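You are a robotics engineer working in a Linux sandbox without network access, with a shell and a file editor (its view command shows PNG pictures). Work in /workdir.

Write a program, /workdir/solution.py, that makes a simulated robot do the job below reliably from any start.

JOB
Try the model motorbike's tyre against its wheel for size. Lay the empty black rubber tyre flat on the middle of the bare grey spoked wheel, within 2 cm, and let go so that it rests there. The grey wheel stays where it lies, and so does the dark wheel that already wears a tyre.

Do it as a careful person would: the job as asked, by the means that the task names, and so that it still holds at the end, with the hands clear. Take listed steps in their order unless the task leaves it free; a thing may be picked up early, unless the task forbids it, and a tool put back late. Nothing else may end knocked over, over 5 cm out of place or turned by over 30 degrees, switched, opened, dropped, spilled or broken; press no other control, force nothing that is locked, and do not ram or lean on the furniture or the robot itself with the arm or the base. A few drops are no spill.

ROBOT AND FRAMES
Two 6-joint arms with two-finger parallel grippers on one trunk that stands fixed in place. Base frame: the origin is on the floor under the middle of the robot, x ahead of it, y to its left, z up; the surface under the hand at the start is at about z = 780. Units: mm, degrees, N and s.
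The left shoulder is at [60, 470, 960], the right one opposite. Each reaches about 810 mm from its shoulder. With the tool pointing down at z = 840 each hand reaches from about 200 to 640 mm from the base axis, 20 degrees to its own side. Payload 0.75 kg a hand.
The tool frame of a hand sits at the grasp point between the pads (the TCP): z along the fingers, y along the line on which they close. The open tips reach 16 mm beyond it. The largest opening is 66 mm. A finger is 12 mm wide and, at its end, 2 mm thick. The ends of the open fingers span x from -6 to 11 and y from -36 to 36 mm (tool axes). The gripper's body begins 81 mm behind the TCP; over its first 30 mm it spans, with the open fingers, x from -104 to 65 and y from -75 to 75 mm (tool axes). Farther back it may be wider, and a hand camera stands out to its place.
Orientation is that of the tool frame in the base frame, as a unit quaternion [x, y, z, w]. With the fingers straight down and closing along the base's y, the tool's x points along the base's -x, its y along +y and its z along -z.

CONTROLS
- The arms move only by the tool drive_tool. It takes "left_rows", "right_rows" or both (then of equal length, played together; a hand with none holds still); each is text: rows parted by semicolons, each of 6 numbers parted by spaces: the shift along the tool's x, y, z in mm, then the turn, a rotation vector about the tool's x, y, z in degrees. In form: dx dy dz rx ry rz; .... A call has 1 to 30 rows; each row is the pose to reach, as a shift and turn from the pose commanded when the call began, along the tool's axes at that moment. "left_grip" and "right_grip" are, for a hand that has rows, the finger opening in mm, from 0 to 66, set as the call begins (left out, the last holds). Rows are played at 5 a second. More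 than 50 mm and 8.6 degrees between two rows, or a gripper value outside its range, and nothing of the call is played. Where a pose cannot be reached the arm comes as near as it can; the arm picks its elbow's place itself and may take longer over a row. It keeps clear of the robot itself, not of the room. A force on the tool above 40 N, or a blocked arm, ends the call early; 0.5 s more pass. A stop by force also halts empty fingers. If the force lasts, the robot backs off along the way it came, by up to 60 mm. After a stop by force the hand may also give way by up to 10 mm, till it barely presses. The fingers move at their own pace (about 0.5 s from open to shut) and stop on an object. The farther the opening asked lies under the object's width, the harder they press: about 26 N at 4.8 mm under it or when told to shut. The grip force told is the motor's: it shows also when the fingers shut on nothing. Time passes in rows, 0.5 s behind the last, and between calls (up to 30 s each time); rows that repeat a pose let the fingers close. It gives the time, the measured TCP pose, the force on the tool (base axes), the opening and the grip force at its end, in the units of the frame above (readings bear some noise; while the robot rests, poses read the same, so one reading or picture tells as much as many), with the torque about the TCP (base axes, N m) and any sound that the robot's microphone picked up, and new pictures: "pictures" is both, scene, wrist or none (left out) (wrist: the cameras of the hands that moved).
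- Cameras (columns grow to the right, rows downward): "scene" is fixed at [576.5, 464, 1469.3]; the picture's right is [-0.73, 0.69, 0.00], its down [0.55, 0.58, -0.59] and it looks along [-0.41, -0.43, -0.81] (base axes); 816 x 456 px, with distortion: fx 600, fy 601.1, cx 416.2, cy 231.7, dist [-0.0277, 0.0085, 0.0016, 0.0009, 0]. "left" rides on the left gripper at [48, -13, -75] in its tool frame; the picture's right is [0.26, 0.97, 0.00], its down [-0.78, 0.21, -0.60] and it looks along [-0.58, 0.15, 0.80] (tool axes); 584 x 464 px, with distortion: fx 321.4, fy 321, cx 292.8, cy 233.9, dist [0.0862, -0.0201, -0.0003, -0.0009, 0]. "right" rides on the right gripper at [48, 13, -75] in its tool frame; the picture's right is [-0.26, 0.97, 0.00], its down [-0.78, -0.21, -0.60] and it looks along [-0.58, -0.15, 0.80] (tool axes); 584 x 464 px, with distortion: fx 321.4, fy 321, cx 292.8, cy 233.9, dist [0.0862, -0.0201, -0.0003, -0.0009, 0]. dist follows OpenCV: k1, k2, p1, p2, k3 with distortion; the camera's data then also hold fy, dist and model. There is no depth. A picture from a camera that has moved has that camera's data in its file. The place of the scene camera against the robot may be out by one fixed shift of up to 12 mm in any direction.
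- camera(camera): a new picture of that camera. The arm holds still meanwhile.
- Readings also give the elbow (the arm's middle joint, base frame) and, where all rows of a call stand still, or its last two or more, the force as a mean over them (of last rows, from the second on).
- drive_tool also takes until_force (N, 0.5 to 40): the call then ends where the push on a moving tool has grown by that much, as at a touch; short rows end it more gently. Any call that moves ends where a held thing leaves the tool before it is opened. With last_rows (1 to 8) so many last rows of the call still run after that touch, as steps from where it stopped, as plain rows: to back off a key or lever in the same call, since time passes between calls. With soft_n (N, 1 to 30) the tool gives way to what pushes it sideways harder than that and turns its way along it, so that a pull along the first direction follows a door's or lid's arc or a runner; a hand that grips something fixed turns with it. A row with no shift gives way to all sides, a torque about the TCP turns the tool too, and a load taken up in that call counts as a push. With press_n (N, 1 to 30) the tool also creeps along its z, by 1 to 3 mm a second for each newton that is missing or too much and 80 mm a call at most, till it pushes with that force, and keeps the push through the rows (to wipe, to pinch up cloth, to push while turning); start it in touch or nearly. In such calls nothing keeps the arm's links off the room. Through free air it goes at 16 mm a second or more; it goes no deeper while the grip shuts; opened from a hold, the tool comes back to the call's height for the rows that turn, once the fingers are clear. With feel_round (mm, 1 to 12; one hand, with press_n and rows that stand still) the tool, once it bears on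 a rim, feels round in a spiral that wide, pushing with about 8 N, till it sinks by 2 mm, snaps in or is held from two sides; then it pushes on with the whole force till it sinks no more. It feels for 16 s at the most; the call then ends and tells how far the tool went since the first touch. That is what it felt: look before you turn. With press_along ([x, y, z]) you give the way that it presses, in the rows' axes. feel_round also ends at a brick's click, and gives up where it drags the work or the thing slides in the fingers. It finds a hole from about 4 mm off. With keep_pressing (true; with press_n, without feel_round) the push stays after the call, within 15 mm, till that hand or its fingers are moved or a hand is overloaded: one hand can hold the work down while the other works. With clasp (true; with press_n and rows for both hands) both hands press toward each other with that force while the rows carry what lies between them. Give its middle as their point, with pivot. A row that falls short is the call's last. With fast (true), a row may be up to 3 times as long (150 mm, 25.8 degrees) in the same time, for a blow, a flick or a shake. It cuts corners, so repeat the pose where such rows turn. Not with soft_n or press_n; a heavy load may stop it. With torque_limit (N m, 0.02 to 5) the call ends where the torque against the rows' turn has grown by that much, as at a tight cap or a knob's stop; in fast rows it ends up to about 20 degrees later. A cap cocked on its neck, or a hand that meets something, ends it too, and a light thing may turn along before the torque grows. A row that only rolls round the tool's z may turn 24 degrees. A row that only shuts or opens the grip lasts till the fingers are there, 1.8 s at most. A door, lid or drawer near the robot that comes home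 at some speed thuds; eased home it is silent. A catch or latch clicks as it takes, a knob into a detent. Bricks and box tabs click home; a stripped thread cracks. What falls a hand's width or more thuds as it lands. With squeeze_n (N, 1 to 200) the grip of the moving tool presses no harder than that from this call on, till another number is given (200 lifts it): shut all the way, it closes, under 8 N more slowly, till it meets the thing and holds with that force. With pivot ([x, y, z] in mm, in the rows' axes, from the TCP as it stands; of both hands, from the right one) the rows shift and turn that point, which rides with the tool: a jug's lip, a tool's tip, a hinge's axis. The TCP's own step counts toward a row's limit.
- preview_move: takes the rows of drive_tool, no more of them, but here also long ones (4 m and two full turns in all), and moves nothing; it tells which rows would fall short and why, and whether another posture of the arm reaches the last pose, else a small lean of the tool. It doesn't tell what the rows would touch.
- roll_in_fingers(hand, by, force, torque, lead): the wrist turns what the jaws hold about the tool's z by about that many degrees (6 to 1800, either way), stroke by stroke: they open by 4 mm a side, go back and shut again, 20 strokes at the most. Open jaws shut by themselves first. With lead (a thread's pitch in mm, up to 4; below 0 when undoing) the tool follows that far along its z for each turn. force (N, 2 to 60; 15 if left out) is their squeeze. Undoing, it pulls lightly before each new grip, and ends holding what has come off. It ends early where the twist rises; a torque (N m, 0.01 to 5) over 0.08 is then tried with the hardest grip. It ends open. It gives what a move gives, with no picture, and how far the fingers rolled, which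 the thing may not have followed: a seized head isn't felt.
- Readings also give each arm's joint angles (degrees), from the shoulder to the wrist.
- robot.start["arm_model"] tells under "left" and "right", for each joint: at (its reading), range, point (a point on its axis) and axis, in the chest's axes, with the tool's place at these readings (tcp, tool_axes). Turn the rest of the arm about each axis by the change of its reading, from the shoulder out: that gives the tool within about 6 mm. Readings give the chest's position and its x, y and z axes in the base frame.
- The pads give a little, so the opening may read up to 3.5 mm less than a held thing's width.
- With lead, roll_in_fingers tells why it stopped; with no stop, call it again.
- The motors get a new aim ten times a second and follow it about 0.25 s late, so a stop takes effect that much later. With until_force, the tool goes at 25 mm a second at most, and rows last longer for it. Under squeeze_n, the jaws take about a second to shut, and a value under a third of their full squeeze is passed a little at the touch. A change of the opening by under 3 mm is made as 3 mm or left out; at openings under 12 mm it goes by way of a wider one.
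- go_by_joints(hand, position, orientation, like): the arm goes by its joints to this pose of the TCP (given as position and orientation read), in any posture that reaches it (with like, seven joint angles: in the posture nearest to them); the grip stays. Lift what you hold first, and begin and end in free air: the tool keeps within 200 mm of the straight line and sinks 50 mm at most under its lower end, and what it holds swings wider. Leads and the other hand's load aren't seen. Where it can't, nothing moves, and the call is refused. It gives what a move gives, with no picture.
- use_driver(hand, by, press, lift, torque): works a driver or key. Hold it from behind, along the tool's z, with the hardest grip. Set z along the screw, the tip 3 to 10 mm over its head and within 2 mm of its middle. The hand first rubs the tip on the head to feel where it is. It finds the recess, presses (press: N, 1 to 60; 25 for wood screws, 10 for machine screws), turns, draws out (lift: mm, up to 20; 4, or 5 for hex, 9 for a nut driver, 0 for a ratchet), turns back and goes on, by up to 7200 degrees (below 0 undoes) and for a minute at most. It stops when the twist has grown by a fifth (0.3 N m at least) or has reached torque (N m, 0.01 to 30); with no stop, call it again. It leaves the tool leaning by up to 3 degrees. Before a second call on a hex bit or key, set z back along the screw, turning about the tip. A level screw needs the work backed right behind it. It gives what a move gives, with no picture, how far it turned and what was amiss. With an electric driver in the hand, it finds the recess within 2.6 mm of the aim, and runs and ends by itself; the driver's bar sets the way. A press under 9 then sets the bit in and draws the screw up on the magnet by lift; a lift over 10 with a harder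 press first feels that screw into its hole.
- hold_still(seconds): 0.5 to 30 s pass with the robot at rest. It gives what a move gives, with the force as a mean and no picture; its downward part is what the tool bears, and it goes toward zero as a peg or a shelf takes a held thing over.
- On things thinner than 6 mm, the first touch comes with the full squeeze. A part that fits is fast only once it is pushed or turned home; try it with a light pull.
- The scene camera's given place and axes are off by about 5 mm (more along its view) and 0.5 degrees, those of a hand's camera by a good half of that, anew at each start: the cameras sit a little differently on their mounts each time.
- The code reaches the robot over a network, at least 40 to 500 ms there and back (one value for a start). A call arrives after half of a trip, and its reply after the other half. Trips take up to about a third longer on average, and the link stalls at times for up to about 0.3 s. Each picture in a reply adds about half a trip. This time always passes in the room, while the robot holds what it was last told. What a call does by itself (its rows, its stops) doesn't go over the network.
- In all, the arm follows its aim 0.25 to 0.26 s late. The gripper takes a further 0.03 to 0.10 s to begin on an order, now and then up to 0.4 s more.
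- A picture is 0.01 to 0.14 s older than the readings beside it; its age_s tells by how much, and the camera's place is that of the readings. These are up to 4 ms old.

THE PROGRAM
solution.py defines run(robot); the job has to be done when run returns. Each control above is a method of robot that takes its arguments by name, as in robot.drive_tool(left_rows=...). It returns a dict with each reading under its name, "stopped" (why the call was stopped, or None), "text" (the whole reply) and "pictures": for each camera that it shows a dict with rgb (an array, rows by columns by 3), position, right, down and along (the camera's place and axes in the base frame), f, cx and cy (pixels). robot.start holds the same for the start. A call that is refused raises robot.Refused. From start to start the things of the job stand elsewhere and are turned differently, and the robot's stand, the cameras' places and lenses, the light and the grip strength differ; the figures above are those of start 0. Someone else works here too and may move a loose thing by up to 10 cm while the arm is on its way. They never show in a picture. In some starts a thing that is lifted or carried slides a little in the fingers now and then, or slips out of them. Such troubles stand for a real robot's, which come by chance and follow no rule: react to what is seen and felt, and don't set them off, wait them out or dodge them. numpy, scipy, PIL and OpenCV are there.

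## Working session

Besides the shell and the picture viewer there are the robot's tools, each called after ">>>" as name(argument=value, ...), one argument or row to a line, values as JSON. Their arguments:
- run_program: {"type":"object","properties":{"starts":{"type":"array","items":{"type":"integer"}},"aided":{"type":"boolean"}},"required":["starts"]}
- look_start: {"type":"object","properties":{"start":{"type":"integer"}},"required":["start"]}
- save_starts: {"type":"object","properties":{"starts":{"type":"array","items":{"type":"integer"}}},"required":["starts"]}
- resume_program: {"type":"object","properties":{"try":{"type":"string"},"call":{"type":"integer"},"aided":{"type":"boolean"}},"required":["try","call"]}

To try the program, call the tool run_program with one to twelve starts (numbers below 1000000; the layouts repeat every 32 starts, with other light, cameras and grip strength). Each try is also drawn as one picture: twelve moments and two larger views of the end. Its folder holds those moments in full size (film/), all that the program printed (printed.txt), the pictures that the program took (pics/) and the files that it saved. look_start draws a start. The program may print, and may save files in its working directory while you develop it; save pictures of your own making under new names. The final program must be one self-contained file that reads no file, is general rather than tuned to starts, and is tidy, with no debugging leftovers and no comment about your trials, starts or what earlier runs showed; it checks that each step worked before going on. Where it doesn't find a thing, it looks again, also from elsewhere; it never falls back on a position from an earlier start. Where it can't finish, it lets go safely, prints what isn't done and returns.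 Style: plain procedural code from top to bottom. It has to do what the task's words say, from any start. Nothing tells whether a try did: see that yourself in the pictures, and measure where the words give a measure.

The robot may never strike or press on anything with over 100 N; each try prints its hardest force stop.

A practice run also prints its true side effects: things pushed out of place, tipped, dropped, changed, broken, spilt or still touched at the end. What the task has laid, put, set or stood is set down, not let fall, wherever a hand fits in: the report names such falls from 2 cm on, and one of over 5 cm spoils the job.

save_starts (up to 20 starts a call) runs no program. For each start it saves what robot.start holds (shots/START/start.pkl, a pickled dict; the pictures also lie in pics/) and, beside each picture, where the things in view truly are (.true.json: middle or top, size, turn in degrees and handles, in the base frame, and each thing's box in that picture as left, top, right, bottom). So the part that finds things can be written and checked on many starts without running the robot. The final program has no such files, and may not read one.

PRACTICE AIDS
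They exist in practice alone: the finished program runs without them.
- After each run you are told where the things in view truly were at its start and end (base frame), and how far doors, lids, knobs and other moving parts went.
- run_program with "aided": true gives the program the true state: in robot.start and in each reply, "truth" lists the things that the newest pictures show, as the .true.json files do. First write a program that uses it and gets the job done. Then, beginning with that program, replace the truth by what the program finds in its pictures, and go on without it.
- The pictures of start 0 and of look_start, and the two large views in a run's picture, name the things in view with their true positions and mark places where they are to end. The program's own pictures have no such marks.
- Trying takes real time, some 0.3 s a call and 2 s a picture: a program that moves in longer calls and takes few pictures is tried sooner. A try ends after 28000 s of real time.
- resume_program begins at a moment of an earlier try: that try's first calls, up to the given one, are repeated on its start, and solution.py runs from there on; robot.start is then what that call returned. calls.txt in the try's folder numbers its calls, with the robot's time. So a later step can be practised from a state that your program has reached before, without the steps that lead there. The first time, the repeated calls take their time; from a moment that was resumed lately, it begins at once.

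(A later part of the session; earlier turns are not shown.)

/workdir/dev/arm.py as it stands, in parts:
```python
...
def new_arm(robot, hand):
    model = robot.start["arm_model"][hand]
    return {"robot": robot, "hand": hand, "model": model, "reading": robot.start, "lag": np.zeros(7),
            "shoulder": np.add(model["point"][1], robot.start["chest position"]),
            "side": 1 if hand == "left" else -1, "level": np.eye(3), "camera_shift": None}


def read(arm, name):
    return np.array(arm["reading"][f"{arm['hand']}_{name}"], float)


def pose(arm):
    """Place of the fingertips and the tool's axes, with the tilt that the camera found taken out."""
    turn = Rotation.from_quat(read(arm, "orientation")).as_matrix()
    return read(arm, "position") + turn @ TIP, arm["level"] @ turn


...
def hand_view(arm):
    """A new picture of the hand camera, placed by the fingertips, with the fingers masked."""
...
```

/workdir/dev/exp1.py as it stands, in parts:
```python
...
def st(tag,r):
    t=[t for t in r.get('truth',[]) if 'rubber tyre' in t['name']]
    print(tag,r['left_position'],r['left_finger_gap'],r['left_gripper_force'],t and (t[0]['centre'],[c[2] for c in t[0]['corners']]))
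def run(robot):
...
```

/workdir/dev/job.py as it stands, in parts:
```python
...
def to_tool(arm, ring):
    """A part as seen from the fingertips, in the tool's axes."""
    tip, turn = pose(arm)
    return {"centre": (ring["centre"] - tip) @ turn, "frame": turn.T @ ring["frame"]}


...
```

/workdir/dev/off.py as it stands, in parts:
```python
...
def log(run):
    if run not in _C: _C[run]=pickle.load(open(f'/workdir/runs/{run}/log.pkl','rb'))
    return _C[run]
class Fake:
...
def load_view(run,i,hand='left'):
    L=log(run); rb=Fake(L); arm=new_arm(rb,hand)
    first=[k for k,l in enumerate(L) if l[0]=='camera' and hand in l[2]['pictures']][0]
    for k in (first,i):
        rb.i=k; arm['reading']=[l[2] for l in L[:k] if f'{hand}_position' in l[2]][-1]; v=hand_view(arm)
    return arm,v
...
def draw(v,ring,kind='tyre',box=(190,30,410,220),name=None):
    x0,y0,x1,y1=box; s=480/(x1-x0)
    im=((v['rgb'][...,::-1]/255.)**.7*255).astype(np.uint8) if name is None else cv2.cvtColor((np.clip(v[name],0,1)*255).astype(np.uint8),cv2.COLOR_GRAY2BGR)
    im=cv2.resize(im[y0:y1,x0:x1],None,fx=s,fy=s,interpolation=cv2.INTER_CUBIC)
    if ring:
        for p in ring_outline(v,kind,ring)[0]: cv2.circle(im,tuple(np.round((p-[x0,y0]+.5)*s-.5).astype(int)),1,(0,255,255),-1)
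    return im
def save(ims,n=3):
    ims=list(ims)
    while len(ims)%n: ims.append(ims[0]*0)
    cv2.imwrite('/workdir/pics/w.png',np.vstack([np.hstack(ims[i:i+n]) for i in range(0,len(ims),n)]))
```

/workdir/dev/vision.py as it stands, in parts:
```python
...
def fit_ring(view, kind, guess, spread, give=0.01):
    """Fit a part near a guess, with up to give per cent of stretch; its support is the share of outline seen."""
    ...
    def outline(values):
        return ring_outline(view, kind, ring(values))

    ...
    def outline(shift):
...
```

>>> run_program(
  starts=[19,14],
  aided=true,
)

```text
start 19: the program ran to its end; ended at 212 s after 184 calls; force stops 0; side effects: none; picture: runs/014_start19/film.png
truly, at the start (base frame, mm): black rubber tyre middle [440.0, 200.0, 787.0]; grey spoked wheel middle [340.0, 27.0, 787.0], turned -172.0 degrees; grey model engine middle [438.0, -58.0, 793.0], turned -90.0 degrees; timer dial middle [575.0, -235.0, 828.0], turned to 0.0 degrees (shut 0.0, open 355.0); black computer mouse middle [630.0, -119.0, 801.0], turned -87.0 degrees; wooden display base middle [610.0, 540.0, 789.0], turned -90.0 degrees; left mouse button middle [653.0, -100.0, 810.0], turned to -0.0 degrees (shut 0.0, open 2.0); kitchen timer middle [575.0, -235.0, 797.0], turned -90.0 degrees; narrow sprue middle [698.0, 357.0, 787.0], turned -90.0 degrees; steel tweezers middle [654.0, 62.0, 788.0], turned 43.0 degrees; right mouse button middle [656.0, -135.0, 810.0], turned to -0.0 degrees (shut 0.0, open 2.0); tweezer leg middle [652.0, 52.0, 788.0], turned to -0.0 degrees (shut 0.0, open 6.0); scroll wheel middle [662.0, -118.0, 802.0], turned to 0.0 degrees (shut 0.0, open 360.0); instruction sheet middle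 [657.0, 125.0, 783.0], its own corners [[502.0, 218.0, 780.0], [517.0, 11.0, 780.0], [811.0, 32.0, 783.0], [797.0, 239.0, 784.0]], 100% lying open; steel parts dish middle [595.0, -355.0, 801.0], turned -90.0 degrees; blue sprue nippers middle [759.0, -81.0, 787.0], turned -90.0 degrees
truly, at the end (base frame, mm): black rubber tyre middle [447.0, 203.0, 787.0]; grey spoked wheel middle [340.0, 27.0, 787.0], turned -172.0 degrees; tiny black bracket middle [642.0, 118.0, 785.0], turned -85.0 degrees; instruction sheet middle [657.0, 125.0, 783.0], its own corners [[502.0, 218.0, 780.0], [517.0, 11.0, 780.0], [811.0, 32.0, 783.0], [797.0, 239.0, 784.0]], 100% lying open; steel tweezers middle [654.0, 62.0, 788.0], turned 43.0 degrees; tweezer leg middle [652.0, 52.0, 788.0], turned to -0.0 degrees (shut 0.0, open 6.0); grey model engine middle [438.0, -58.0, 793.0], turned -90.0 degrees; pencil middle [600.0, -475.0, 784.0], turned -2.0 degrees; steel parts dish middle [595.0, -355.0, 801.0], turned -90.0 degrees; timer dial middle [575.0, -235.0, 828.0], turned to 0.0 degrees (shut 0.0, open 355.0); kitchen timer middle [575.0, -235.0, 797.0], turned -90.0 degrees; nipper handle middle [759.0, -119.0, 787.0], turned to -0.0 degrees (shut 0.0, open 18.0); magnifying glass middle [650.0, -600.0, 789.0], turned -20.0 degrees
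truly, parts that move: timer dial turns from 0 (shut) to 355 (open) degrees: 0 at the start, 0 to 0 on the way, 0 at the end; left mouse button turns from 0 (shut) to 2 (open) degrees: -0 at the start, -0 to -0 on the way, -0 at the end; right mouse button turns from 0 (shut) to 2 (open) degrees: -0 at the start, -0 to -0 on the way, -0 at the end; tweezer leg turns from 0 (shut) to 6 (open) degrees: -0 at the start, -0 to -0 on the way, -0 at the end; scroll wheel turns from 0 (shut) to 360 (open) degrees: 0 at the start, 0 to 0 on the way, 0 at the end; nipper handle turns from 0 (shut) to 18 (open) degrees: -0 at the start, -0 to -0 on the way, -0 at the end
-2 41 oval 0.92 1.13 sup 0.54 [1.7 3.7 0.8] 39.9 lift -5.7 8 shake -5.5 8 sup 0.56 release [ 0. -1.  0.]
0 41 oval 0.84 1.14 sup 0.60 [ 1.1 -0.6 -1.7] 39.3 lift 1.3 2 shake 0.4 3 sup 0.72 release [ 0.  0. -1.]
3 41 oval 0.83 1.15 sup 0.61 [ 2.  -0.3 -3.4] 38.4 lift 3.0 3 shake 2.8 3 sup 0.64 release [ 2. -1. -1.]
-2 44 oval 0.85 1.13 sup 0.61 [ 1.5 -0.2 -0.5] 41.7 lift -1.4 2 shake -0.7 2 sup 0.70 release [ 0. -1. -1.]
0 44 oval 0.81 1.17 sup 0.66 [ 1.7 -0.  -2.9] 41.4 lift 1.7 3 shake 1.6 2 sup 0.65 release [ 2. -2. -3.]
3 44 oval 0.89 1.15 sup 0.29 [ 4.   0.3 -4. ] 40.2 lift shake sup None release [ 0. -1.  0.]
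3 37 oval 0.86 1.10 sup 0.61 [ 2.5 -0.  -0.7] 35.7 lift -0.0 1 shake -0.2 1 sup 0.65 release [ 1. -1.  0.]
4.5 41 oval 0.83 1.16 sup 0.59 [ 1.5  0.  -4.6] 37.8 lift 3.1 4 shake 3.6 1 sup 0.64 release [ 0.  0. -2.]

start 14: the program ran to its end; ended at 211 s after 193 calls; force stops 0; side effects: none; picture: runs/014_start14/film.png
truly, at the start (base frame, mm): black rubber tyre middle [440.0, 200.0, 787.0]; grey spoked wheel middle [302.0, 34.0, 787.0], turned 158.0 degrees; grey model engine middle [438.0, -40.0, 793.0], turned -90.0 degrees; instruction sheet middle [657.0, 125.0, 783.0], its own corners [[502.0, 218.0, 780.0], [517.0, 11.0, 780.0], [811.0, 32.0, 783.0], [796.0, 239.0, 784.0]], 100% lying open; narrow sprue middle [698.0, 357.0, 787.0], turned -90.0 degrees; timer dial middle [575.0, -235.0, 828.0], turned to 0.0 degrees (shut 0.0, open 355.0); wooden display base middle [610.0, 540.0, 789.0], turned -90.0 degrees; black computer mouse middle [630.0, -119.0, 801.0], turned -87.0 degrees; kitchen timer middle [575.0, -235.0, 797.0], turned -90.0 degrees; steel tweezers middle [654.0, 62.0, 788.0], turned 43.0 degrees; left mouse button middle [653.0, -100.0, 810.0], turned to -0.0 degrees (shut 0.0, open 2.0); tweezer leg middle [652.0, 52.0, 788.0], turned to -0.0 degrees (shut 0.0, open 6.0); right mouse button middle [656.0, -135.0, 810.0], turned to -0.0 degrees (shut 0.0, open 2.0); scroll wheel middle [662.0, -117.0, 802.0], turned to 0.0 degrees (shut 0.0, open 360.0)
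truly, at the end (base frame, mm): black rubber tyre middle [442.0, 204.0, 787.0]; grey spoked wheel middle [302.0, 34.0, 787.0], turned 158.0 degrees; tiny black bracket middle [642.0, 118.0, 785.0], turned -85.0 degrees; instruction sheet middle [657.0, 125.0, 783.0], its own corners [[502.0, 218.0, 780.0], [517.0, 11.0, 780.0], [811.0, 32.0, 783.0], [796.0, 239.0, 784.0]], 100% lying open; grey model engine middle [438.0, -40.0, 793.0], turned -90.0 degrees; steel tweezers middle [654.0, 62.0, 788.0], turned 43.0 degrees; tweezer leg middle [652.0, 52.0, 788.0], turned to -0.0 degrees (shut 0.0, open 6.0); left mouse button middle [653.0, -100.0, 810.0], turned to -0.0 degrees (shut 0.0, open 2.0); pencil middle [600.0, -475.0, 784.0], turned -2.0 degrees; black computer mouse middle [630.0, -119.0, 801.0], turned -87.0 degrees; steel parts dish middle [595.0, -355.0, 801.0], turned -90.0 degrees; scroll wheel middle [662.0, -117.0, 802.0], turned to 0.0 degrees (shut 0.0, open 360.0); right mouse button middle [656.0, -135.0, 810.0], turned to -0.0 degrees (shut 0.0, open 2.0); timer dial middle [575.0, -235.0, 828.0], turned to 0.0 degrees (shut 0.0, open 355.0); kitchen timer middle [575.0, -235.0, 797.0], turned -90.0 degrees; blue sprue nippers middle [759.0, -81.0, 787.0], turned -90.0 degrees
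truly, parts that move: timer dial turns from 0 (shut) to 355 (open) degrees: 0 at the start, 0 to 0 on the way, 0 at the end; left mouse button turns from 0 (shut) to 2 (open) degrees: -0 at the start, -0 to -0 on the way, -0 at the end; tweezer leg turns from 0 (shut) to 6 (open) degrees: -0 at the start, -0 to -0 on the way, -0 at the end; right mouse button turns from 0 (shut) to 2 (open) degrees: -0 at the start, -0 to -0 on the way, -0 at the end; scroll wheel turns from 0 (shut) to 360 (open) degrees: 0 at the start, 0 to 0 on the way, 0 at the end
-2 41 oval 0.89 1.12 sup 0.66 [-0.8  0.2  1.1] 39.4 lift -0.7 1 shake -0.3 0 sup 0.78 release [-1. -1. -2.]
0 41 oval 0.84 1.16 sup 0.61 [ 0.4  0.2 -1.5] 39.1 lift 2.1 2 shake 2.4 2 sup 0.72 release [ 0. -1.  0.]
3 41 oval 0.80 1.19 sup 0.51 [ 0.9  0.5 -3.5] 38.4 lift 4.6 2 shake 4.5 2 sup 0.70 release [ 1. -1. -1.]
-2 44 oval 0.84 1.17 sup 0.62 [-0.3  0.1 -0.4] 41.5 lift 1.1 0 shake 1.5 1 sup 0.75 release [-1.  0.  0.]
0 44 oval 0.83 1.17 sup 0.63 [ 0.7  0.1 -0.9] 41.1 lift 1.5 3 shake 1.6 2 sup 0.72 release [ 1.  0. -2.]
3 44 oval 0.76 1.25 sup 0.49 [ 1.4  0.2 -5.4] 40.1 lift 6.0 5 shake 6.0 5 sup 0.60 release [ 1. -2. -1.]
3 37 oval 0.85 1.14 sup 0.61 [ 1.2  0.4 -5.4] 34.7 lift 6.4 2 shake 5.9 3 sup 0.70 release [ 0.  0. -1.]
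4.5 41 oval 0.81 1.21 sup 0.62 [ 0.4 -0.2 -6.1] 37.4 lift 6.6 2 shake 6.2 3 sup 0.62 release [ 1.  1. -1.]
```

```bash
cd /workdir/dev && cat off.py; echo ------; cat t4.py | head -60; nproc
```

```text
import pickle,sys,time,numpy as np
exec(open('vision.py').read()+open('arm.py').read()+open('job.py').read())
np.set_printoptions(linewidth=200,suppress=True,precision=1)
def NOTE(*a): print(*a)
def DBG(*a): pass
_C={}
def log(run):
    if run not in _C: _C[run]=pickle.load(open(f'/workdir/runs/{run}/log.pkl','rb'))
    return _C[run]
class Fake:
    def __init__(s,L): s.L=L; s.start=L[0][2]
    def camera(s,camera): return s.L[s.i][2]
def load_view(run,i,hand='left'):
    L=log(run); rb=Fake(L); arm=new_arm(rb,hand)
    first=[k for k,l in enumerate(L) if l[0]=='camera' and hand in l[2]['pictures']][0]
    for k in (first,i):
        rb.i=k; arm['reading']=[l[2] for l in L[:k] if f'{hand}_position' in l[2]][-1]; v=hand_view(arm)
    return arm,v
def true_at(run,i,name):
    for n,kw,r in log(run)[i::-1]:
        for t in r.get('truth',[]):
            if name in t['name']: return t
def true_tilt(t):
    c=np.array(t['corners']); n=unit(np.cross(c[2]-c[0],c[3]-c[1])); return np.degrees(np.arccos(abs(n[2])))
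def draw(v,ring,kind='tyre',box=(190,30,410,220),name=None):
    x0,y0,x1,y1=box; s=480/(x1-x0)
    im=((v['rgb'][...,::-1]/255.)**.7*255).astype(np.uint8) if name is None else cv2.cvtColor((np.clip(v[name],0,1)*255).astype(np.uint8),cv2.COLOR_GRAY2BGR)
    im=cv2.resize(im[y0:y1,x0:x1],None,fx=s,fy=s,interpolation=cv2.INTER_CUBIC)
    if ring:
        for p in ring_outline(v,kind,ring)[0]: cv2.circle(im,tuple(np.round((p-[x0,y0]+.5)*s-.5).astype(int)),1,(0,255,255),-1)
    return im
def save(ims,n=3):
    ims=list(ims)
    while len(ims)%n: ims.append(ims[0]*0)
    cv2.imwrite('/workdir/pics/w.png',np.vstack([np.hstack(ims[i:i+n]) for i in range(0,len(ims),n)]))
------
exec(open('off.py').read()); SC=[]
import glob,json,os
from multiprocessing import Pool
def cands(v,kind,spread,true):
    out=[]
    P=likely_places(v,kind,None); sc=list(SC)
    for p,s in list(zip(P,sc))[:4]:
        rs=[fit_ring(v,kind,{'centre':p+sh,'frame':np.eye(3)},spread) for sh in ([0,0,0],[7,0,0],[-7,0,0],[0,7,0],[0,-7,0])]
        r=max(rs,key=lambda r:r['support'])
        out.append(('T' if np.linalg.norm((r['centre']-true)[:2])<25 else 'f',round(float(s),2),round(float(r['support']),2)))
    return out
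def job(a):
    if a[0]=='scene':
        S=pickle.load(open(f'/workdir/shots/{a[1]}/start.pkl','rb')); T=json.load(open(glob.glob(f'/workdir/shots/{a[1]}/pics/*scene*.true.json')[0])); T=T if isinstance(T,list) else T['things']
        v=make_view(S['pictures']['scene'])
        return a,[cands(v,k,SCENE_SPREAD,np.array([t for t in T if n in t['name']][0]['centre'])) for k,n in (('wheel','spoked'),('tyre','rubber'))]
    arm,v=load_view(*a); tip,turn=pose(arm)
    if 30<read(arm,'finger_gap')<40:
        mask_tyre(v,fit_ring(v,'tyre',{'centre':tip+turn@[0,0,-2],'frame':turn@np.diag([-.89,1.1,-1])},[3,1,3,3,3]))
    return a,[cands(v,'wheel',HAND_SPREAD,np.array(true_at(*a,'spoked')['centre']))]
if __name__=='__main__':
    with Pool(os.cpu_count()) as p:
        R=p.map(job,[('scene',s) for s in range(20)])
        for k in (0,1):
            c=[x for a,r in R for x in r[k]]
            print('scene',k,'true',[x[1:] for x in c if x[0]=='T'],'false',sorted([x[1:] for x in c if x[0]=='f'],key=lambda x:-x[1])[:12])
        for a,r in p.map(job,[(f'010_start{s}',15) for s in (8,10,11,12,13,14)]+[('010_start14',24),('010_start12',49)]): print(a,r)
2
```

```bash
cd /workdir/dev && cat > t5.py <<'E'
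exec(open('off.py').read())
ims=[]
for run in ('014_start19','014_start14'):
    L=log(run)
    for i,(n,kw,r) in enumerate(L):
        if n=='drive_tool' and kw.get('left_grip',0) in (37,41,44):
            arm,v=load_view(run,i+1); tip,turn=pose(arm)
            out=[]
            for sx,sy in ((1,1),(.85,1.15)):
                g={'centre':tip+turn@[0,0,-2],'frame':turn@np.diag([-sx,sy,-1])}
                o=fit_ring(v,'tyre',g,[3,3,2,1,1],give=15)
                out.append('%.2f %.2f sup %.2f'%(*np.linalg.norm(o['frame'],axis=0)[:2],o['support']))
            print(run,i,kw['left_grip'],out,to_tool(arm,o)['centre'])
            if kw['left_grip']==41 and len(ims)<6: ims.append(draw(v,o,box=(170,30,470,270)))
save(ims)
E
python3 t5.py
```

```text
014_start19 10 41 ['0.89 1.09 sup 0.56', '0.89 1.09 sup 0.56'] [ 3.   3.5 -2.1]
014_start19 34 41 ['0.82 1.09 sup 0.70', '0.82 1.09 sup 0.72'] [ 8.5  3.  -6.5]
014_start19 58 41 ['0.81 1.02 sup 0.39', '0.81 1.03 sup 0.43'] [ 8.3  0.9 -5.7]
014_start19 82 44 ['0.81 1.06 sup 0.70', '0.81 1.06 sup 0.70'] [ 9.3  3.2 -6.5]
014_start19 106 44 ['0.77 1.01 sup 0.52', '0.76 1.02 sup 0.51'] [ 9.6  1.3 -8.5]
014_start19 130 44 ['0.83 1.14 sup 0.45', '0.83 1.15 sup 0.46'] [ 5.9  1.3 -1.6]
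014_start19 145 37 ['0.82 0.95 sup 0.37', '0.71 1.10 sup 0.21'] [ 5.1 -0.3 -2.8]
014_start19 169 41 ['0.86 1.07 sup 0.39', '0.86 1.06 sup 0.42'] [ 6.4  1.3 -3.8]
014_start14 10 41 ['0.83 1.05 sup 0.81', '0.83 1.04 sup 0.80'] [ 1.5 -0.6 -3.5]
014_start14 34 41 ['0.80 1.09 sup 0.80', '0.80 1.09 sup 0.81'] [ 2.3 -0.5 -6.1]
014_start14 58 41 ['0.76 1.10 sup 0.75', '0.76 1.11 sup 0.77'] [ 3.  -0.6 -9. ]
014_start14 82 44 ['0.81 1.11 sup 0.72', '0.80 1.10 sup 0.75'] [ 1.6 -0.5 -4.5]
014_start14 106 44 ['0.79 1.10 sup 0.80', '0.79 1.10 sup 0.81'] [ 2.6 -0.7 -5.4]
014_start14 130 44 ['0.73 1.17 sup 0.77', '0.73 1.18 sup 0.78'] [ 3.1 -0.6 -9.5]
014_start14 154 37 ['0.81 1.07 sup 0.83', '0.81 1.07 sup 0.82'] [ 2.9 -0.5 -9.6]
014_start14 178 41 ['0.79 1.13 sup 0.73', '0.79 1.13 sup 0.71'] [ 2.  -0.6 -9.4]
```

View /workdir/pics/w.png

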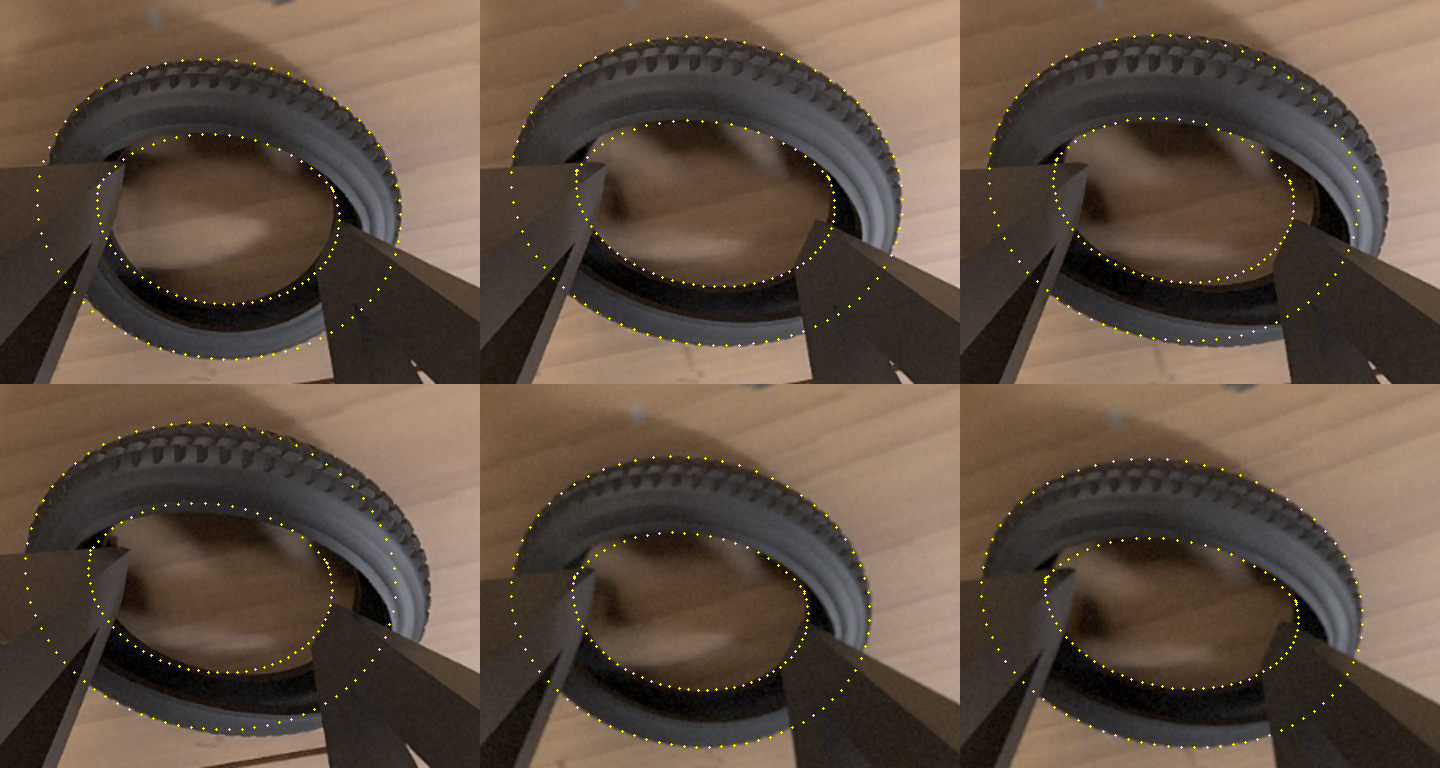

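```bash
cd /workdir/dev && cat > t5.py <<'E'
exec(open('off.py').read())
ims=[]
for run in ('014_start19','014_start14'):
    L=log(run)
    N=[l for l in open(f'/workdir/runs/{run}/notes.txt') if 'grip miss' in l]
    k=0
    for i,(n,kw,r) in enumerate(L):
        if n=='drive_tool' and kw.get('left_grip',0) in (37,41,44):
            arm,v=load_view(run,i-1); tip,turn=pose(arm)
            d=[-2,0,3,-2,0,3,3,4.5][k]; miss=np.array(N[k].split('[')[1].split(']')[0].split(),float); k+=1
            rd=fit_ring(v,'tyre',{'centre':tip+turn@(miss+[0,0,-d]),'frame':turn@np.diag([-1,1,-1])},[10,10,10,3,3])
            seat=to_tool(arm,rd)
            arm,v=load_view(run,i+1); tip,turn=pose(arm)
            out=[]
            for sx,sy in ((1,1),(.85,1.15)):
                g={'centre':tip+turn@seat['centre'],'frame':turn@seat['frame']*[sx,sy,1]}
                o=fit_ring(v,'tyre',g,[3,3,.3,.3,.3],give=15)
                out.append('%.2f %.2f sup %.2f'%(*np.linalg.norm(o['frame'],axis=0)[:2],o['support']))
            print(run,i,kw['left_grip'],seat['centre'],'%.2f'%rd['support'],out,to_tool(arm,o)['centre'])
            if kw['left_grip']==41 and len(ims)<6: ims.append(draw(v,o,box=(170,30,470,270)))
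save(ims)
E
python3 t5.py
```

```text
014_start19 10 41 [ 1.4 -0.5  2.6] 0.64 ['0.94 1.16 sup 0.50', '0.94 1.17 sup 0.50'] [0.9 4.  2.6]
014_start19 34 41 [ 7.1  3.3 -2.2] 0.60 ['0.85 1.14 sup 0.53', '0.85 1.14 sup 0.53'] [ 7.3  3.6 -2.6]
014_start19 58 41 [ 8.4  2.9 -3.7] 0.68 ['0.83 1.15 sup 0.56', '0.83 1.16 sup 0.57'] [ 8.3  4.  -3.7]
014_start19 82 44 [7.3 4.  0.1] 0.68 ['0.86 1.15 sup 0.54', '0.86 1.15 sup 0.54'] [ 7.4  4.3 -0.3]
014_start19 106 44 [ 7.6  4.3 -2.4] 0.62 ['0.82 1.19 sup 0.52', '0.82 1.19 sup 0.55'] [ 7.7  4.4 -2.6]
014_start19 130 44 [2.9 1.2 6.7] 0.30 ['0.82 1.17 sup 0.32', '0.82 1.19 sup 0.34'] [4.3 1.2 6.8]
014_start19 145 37 [ 8.   3.7 -3.2] 0.66 ['0.85 1.09 sup 0.55', '0.85 1.09 sup 0.55'] [ 9.2  4.  -3.1]
014_start19 169 41 [ 7.3  4.  -5.1] 0.64 ['0.83 1.17 sup 0.52', '0.85 1.17 sup 0.53'] [ 7.3  4.3 -5.3]
014_start14 10 41 [-0.7  0.1  2.1] 0.67 ['0.89 1.13 sup 0.65', '0.89 1.13 sup 0.66'] [-1.   0.3  1.6]
014_start14 34 41 [-0.2  0.2 -0.9] 0.67 ['0.84 1.16 sup 0.60', '0.84 1.16 sup 0.60'] [ 0.3  0.2 -1.3]
014_start14 58 41 [-0.2  0.  -3.8] 0.67 ['0.79 1.18 sup 0.48', '0.80 1.19 sup 0.51'] [ 0.9  0.3 -4.1]
014_start14 82 44 [-0.3 -0.5  0.5] 0.68 ['0.85 1.18 sup 0.61', '0.85 1.18 sup 0.62'] [-0.5  0.2  0.1]
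014_start14 106 44 [ 0.7  0.2 -0.1] 0.68 ['0.83 1.18 sup 0.56', '0.83 1.18 sup 0.58'] [ 0.5  0.1 -0.5]
014_start14 130 44 [ 1.1  0.3 -4.6] 0.69 ['0.91 1.18 sup 0.25', '0.77 1.27 sup 0.46'] [ 1.2  0.2 -4.9]
014_start14 154 37 [ 1.1 -0.5 -4.7] 0.67 ['0.85 1.15 sup 0.60', '0.85 1.15 sup 0.61'] [ 1.1  0.5 -5.1]
014_start14 178 41 [ 0.3  0.2 -4.9] 0.66 ['0.82 1.22 sup 0.54', '0.82 1.22 sup 0.53'] [ 0.1 -0.1 -5.4]
```

View /workdir/pics/w.png

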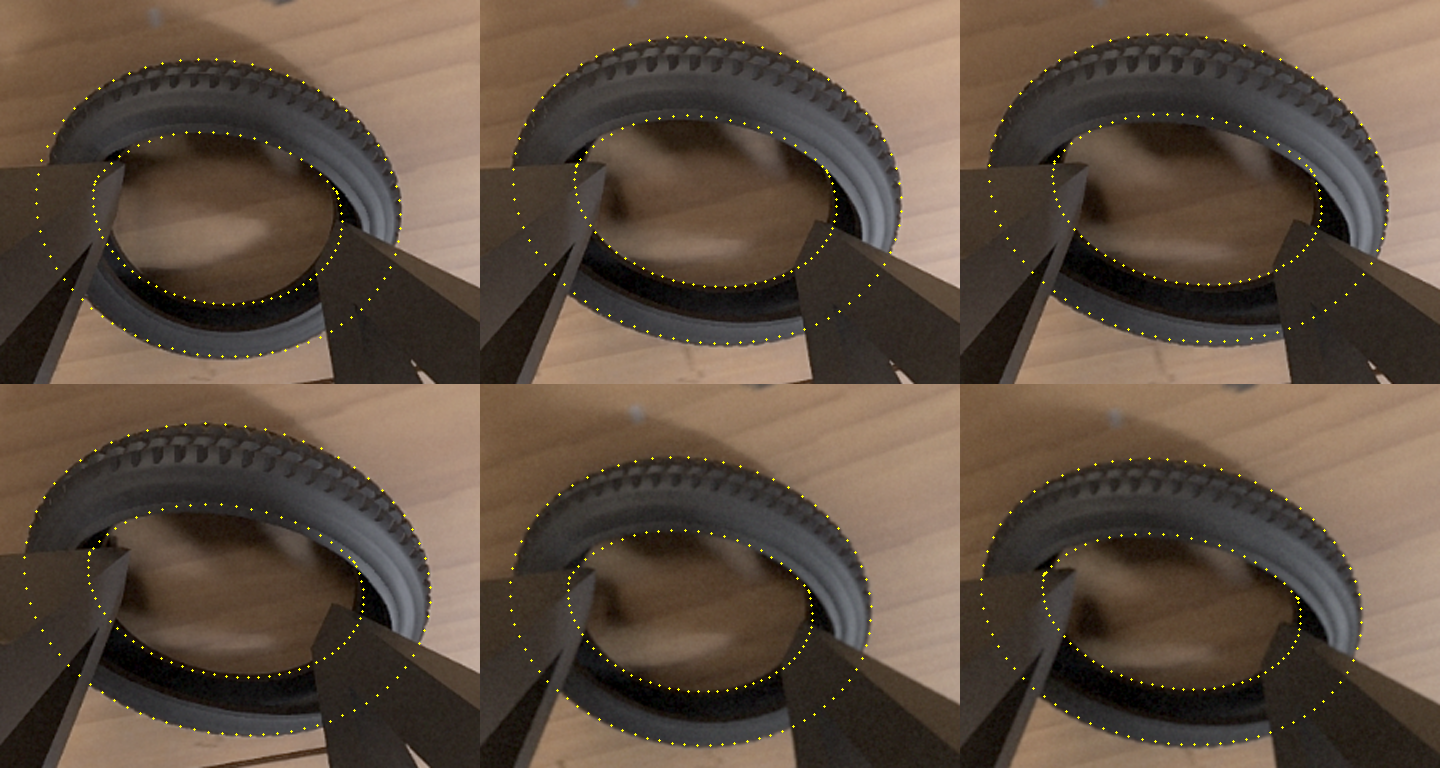

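```bash
cd /workdir/dev && cat > t6.py <<'E'
exec(open('off.py').read())
import glob,os
_fo=fit_outline; LAST=[]
def fit_outline(view,outline,*a):
    r=_fo(view,outline,*a); LAST[:]=[r,view.copy(),outline(r[0])[0]]; return r
ims=[]
for d in sorted(glob.glob('/workdir/runs/01[014]_*')):
    run=os.path.basename(d); L=log(run); out=[]
    gap=66
    for i,(n,kw,r) in enumerate(L):
        if 'left_finger_gap' in r: gap=r['left_finger_gap']; rd=r
        if 'left' in r.get('pictures',{}) and gap>60 and len(out)<5:
            rb=Fake(L); arm=new_arm(rb,'left'); rb.i=i; arm['reading']=rd; hand_view(arm)
            (sh,sup),v,px=LAST
            out.append('%d:%s %.2f'%(i,sh,sup))
            if sup<0.85:
                im=((v['rgb'][...,::-1]/255.)**.7*255).astype(np.uint8).copy()
                for p in px: cv2.circle(im,tuple(np.round(p).astype(int)),1,(0,255,255),-1)
                cv2.putText(im,f'{run}:{i} {sup:.2f}',(10,20),0,.6,(0,255,255),2); ims.append(im[:360])
    print(run,*out)
if ims: save(ims[:6])
E
python3 t6.py
```

```text
010_start10 0:[ 3.7  0.7 -3.1] 0.94 3:[ 4.7  1.4 -3.4] 1.00 32:[ 4.2  1.1 -2.5] 1.00
010_start11 0:[ 2.6  1.9 -2.2] 0.99 3:[ 3.   2.6 -2. ] 1.00 24:[ 3.2  3.  -1.9] 1.00
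010_start12 0:[-3.8  2.7 -0.3] 1.00 3:[-3.5  3.1 -0.4] 0.99 37:[-3.3  2.9 -0.4] 0.99 67:[-3.1  2.7 -0.6] 0.89
010_start13 0:[ 0.7 -2.7 -0.6] 0.96 3:[ 0.5 -2.4 -0.8] 1.00 27:[ 0.3 -2.4 -0.7] 1.00 48:[ 0.2 -1.3 -0.2] 1.00
010_start14 0:[-1.5 -1.4  1.2] 0.99 3:[-1.2 -1.4  1.3] 1.00 42:[-0.8 -1.5  1.2] 0.99
010_start8 0:[-5.2  0.6  3.2] 0.93 3:[-5.2  0.6  3.4] 0.97 37:[-6.   0.5  3.9] 0.97 71:[-5.1  0.2  3.3] 0.99 105:[-4.7  0.1  3.5] 1.00
011_start14 0:[-1.5 -1.4  1.2] 0.99 3:[-0.7 -1.1  1.5] 1.00 24:[-1.  -1.1  1.2] 1.00
011_start15 0:[ 3.5  5.9 -2.8] 0.89 3:[ 3.3  5.3 -2.9] 0.97 27:[ 3.2  5.3 -2.9] 1.00
011_start16 0:[ 1.5  0.5 -1.7] 0.71 3:[ 1.7  0.4 -2.4] 0.83 29:[ 1.7  0.3 -2.2] 0.83
011_start17 0:[ 1.1 -1.3 -4.2] 1.00 3:[ 1.3 -0.4 -4.3] 1.00
011_start18 0:[-1.   4.2  8.3] 0.85 3:[-0.9  4.1  7.5] 0.89 24:[-1.   3.6  7.2] 0.83
011_start19 0:[-5.6 -3.7  2. ] 0.92 3:[-6.  -3.6  1.9] 0.83 25:[-6.1 -3.7  1.6] 0.88 47:[-6.6 -3.6  1.8] 0.82
011_start8 0:[-5.2  0.6  3.2] 0.93 3:[-5.1  0.4  3.1] 0.97 24:[-5.5  0.1  4. ] 0.82
014_start14 0:[-1.5 -1.4  1.2] 0.99 3:[-0.7 -1.1  1.5] 1.00 27:[-1.2 -1.5  1.4] 1.00 51:[-1.2 -1.   1.5] 1.00 75:[-1.2 -1.3  1.3] 1.00
014_start19 0:[-5.6 -3.7  2. ] 0.92 3:[-6.1 -3.6  1.9] 0.75 27:[-6.4 -4.2  1.5] 0.88 51:[-6.1 -3.6  1.6] 0.88 75:[-6.1 -3.5  1.7] 0.85
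```

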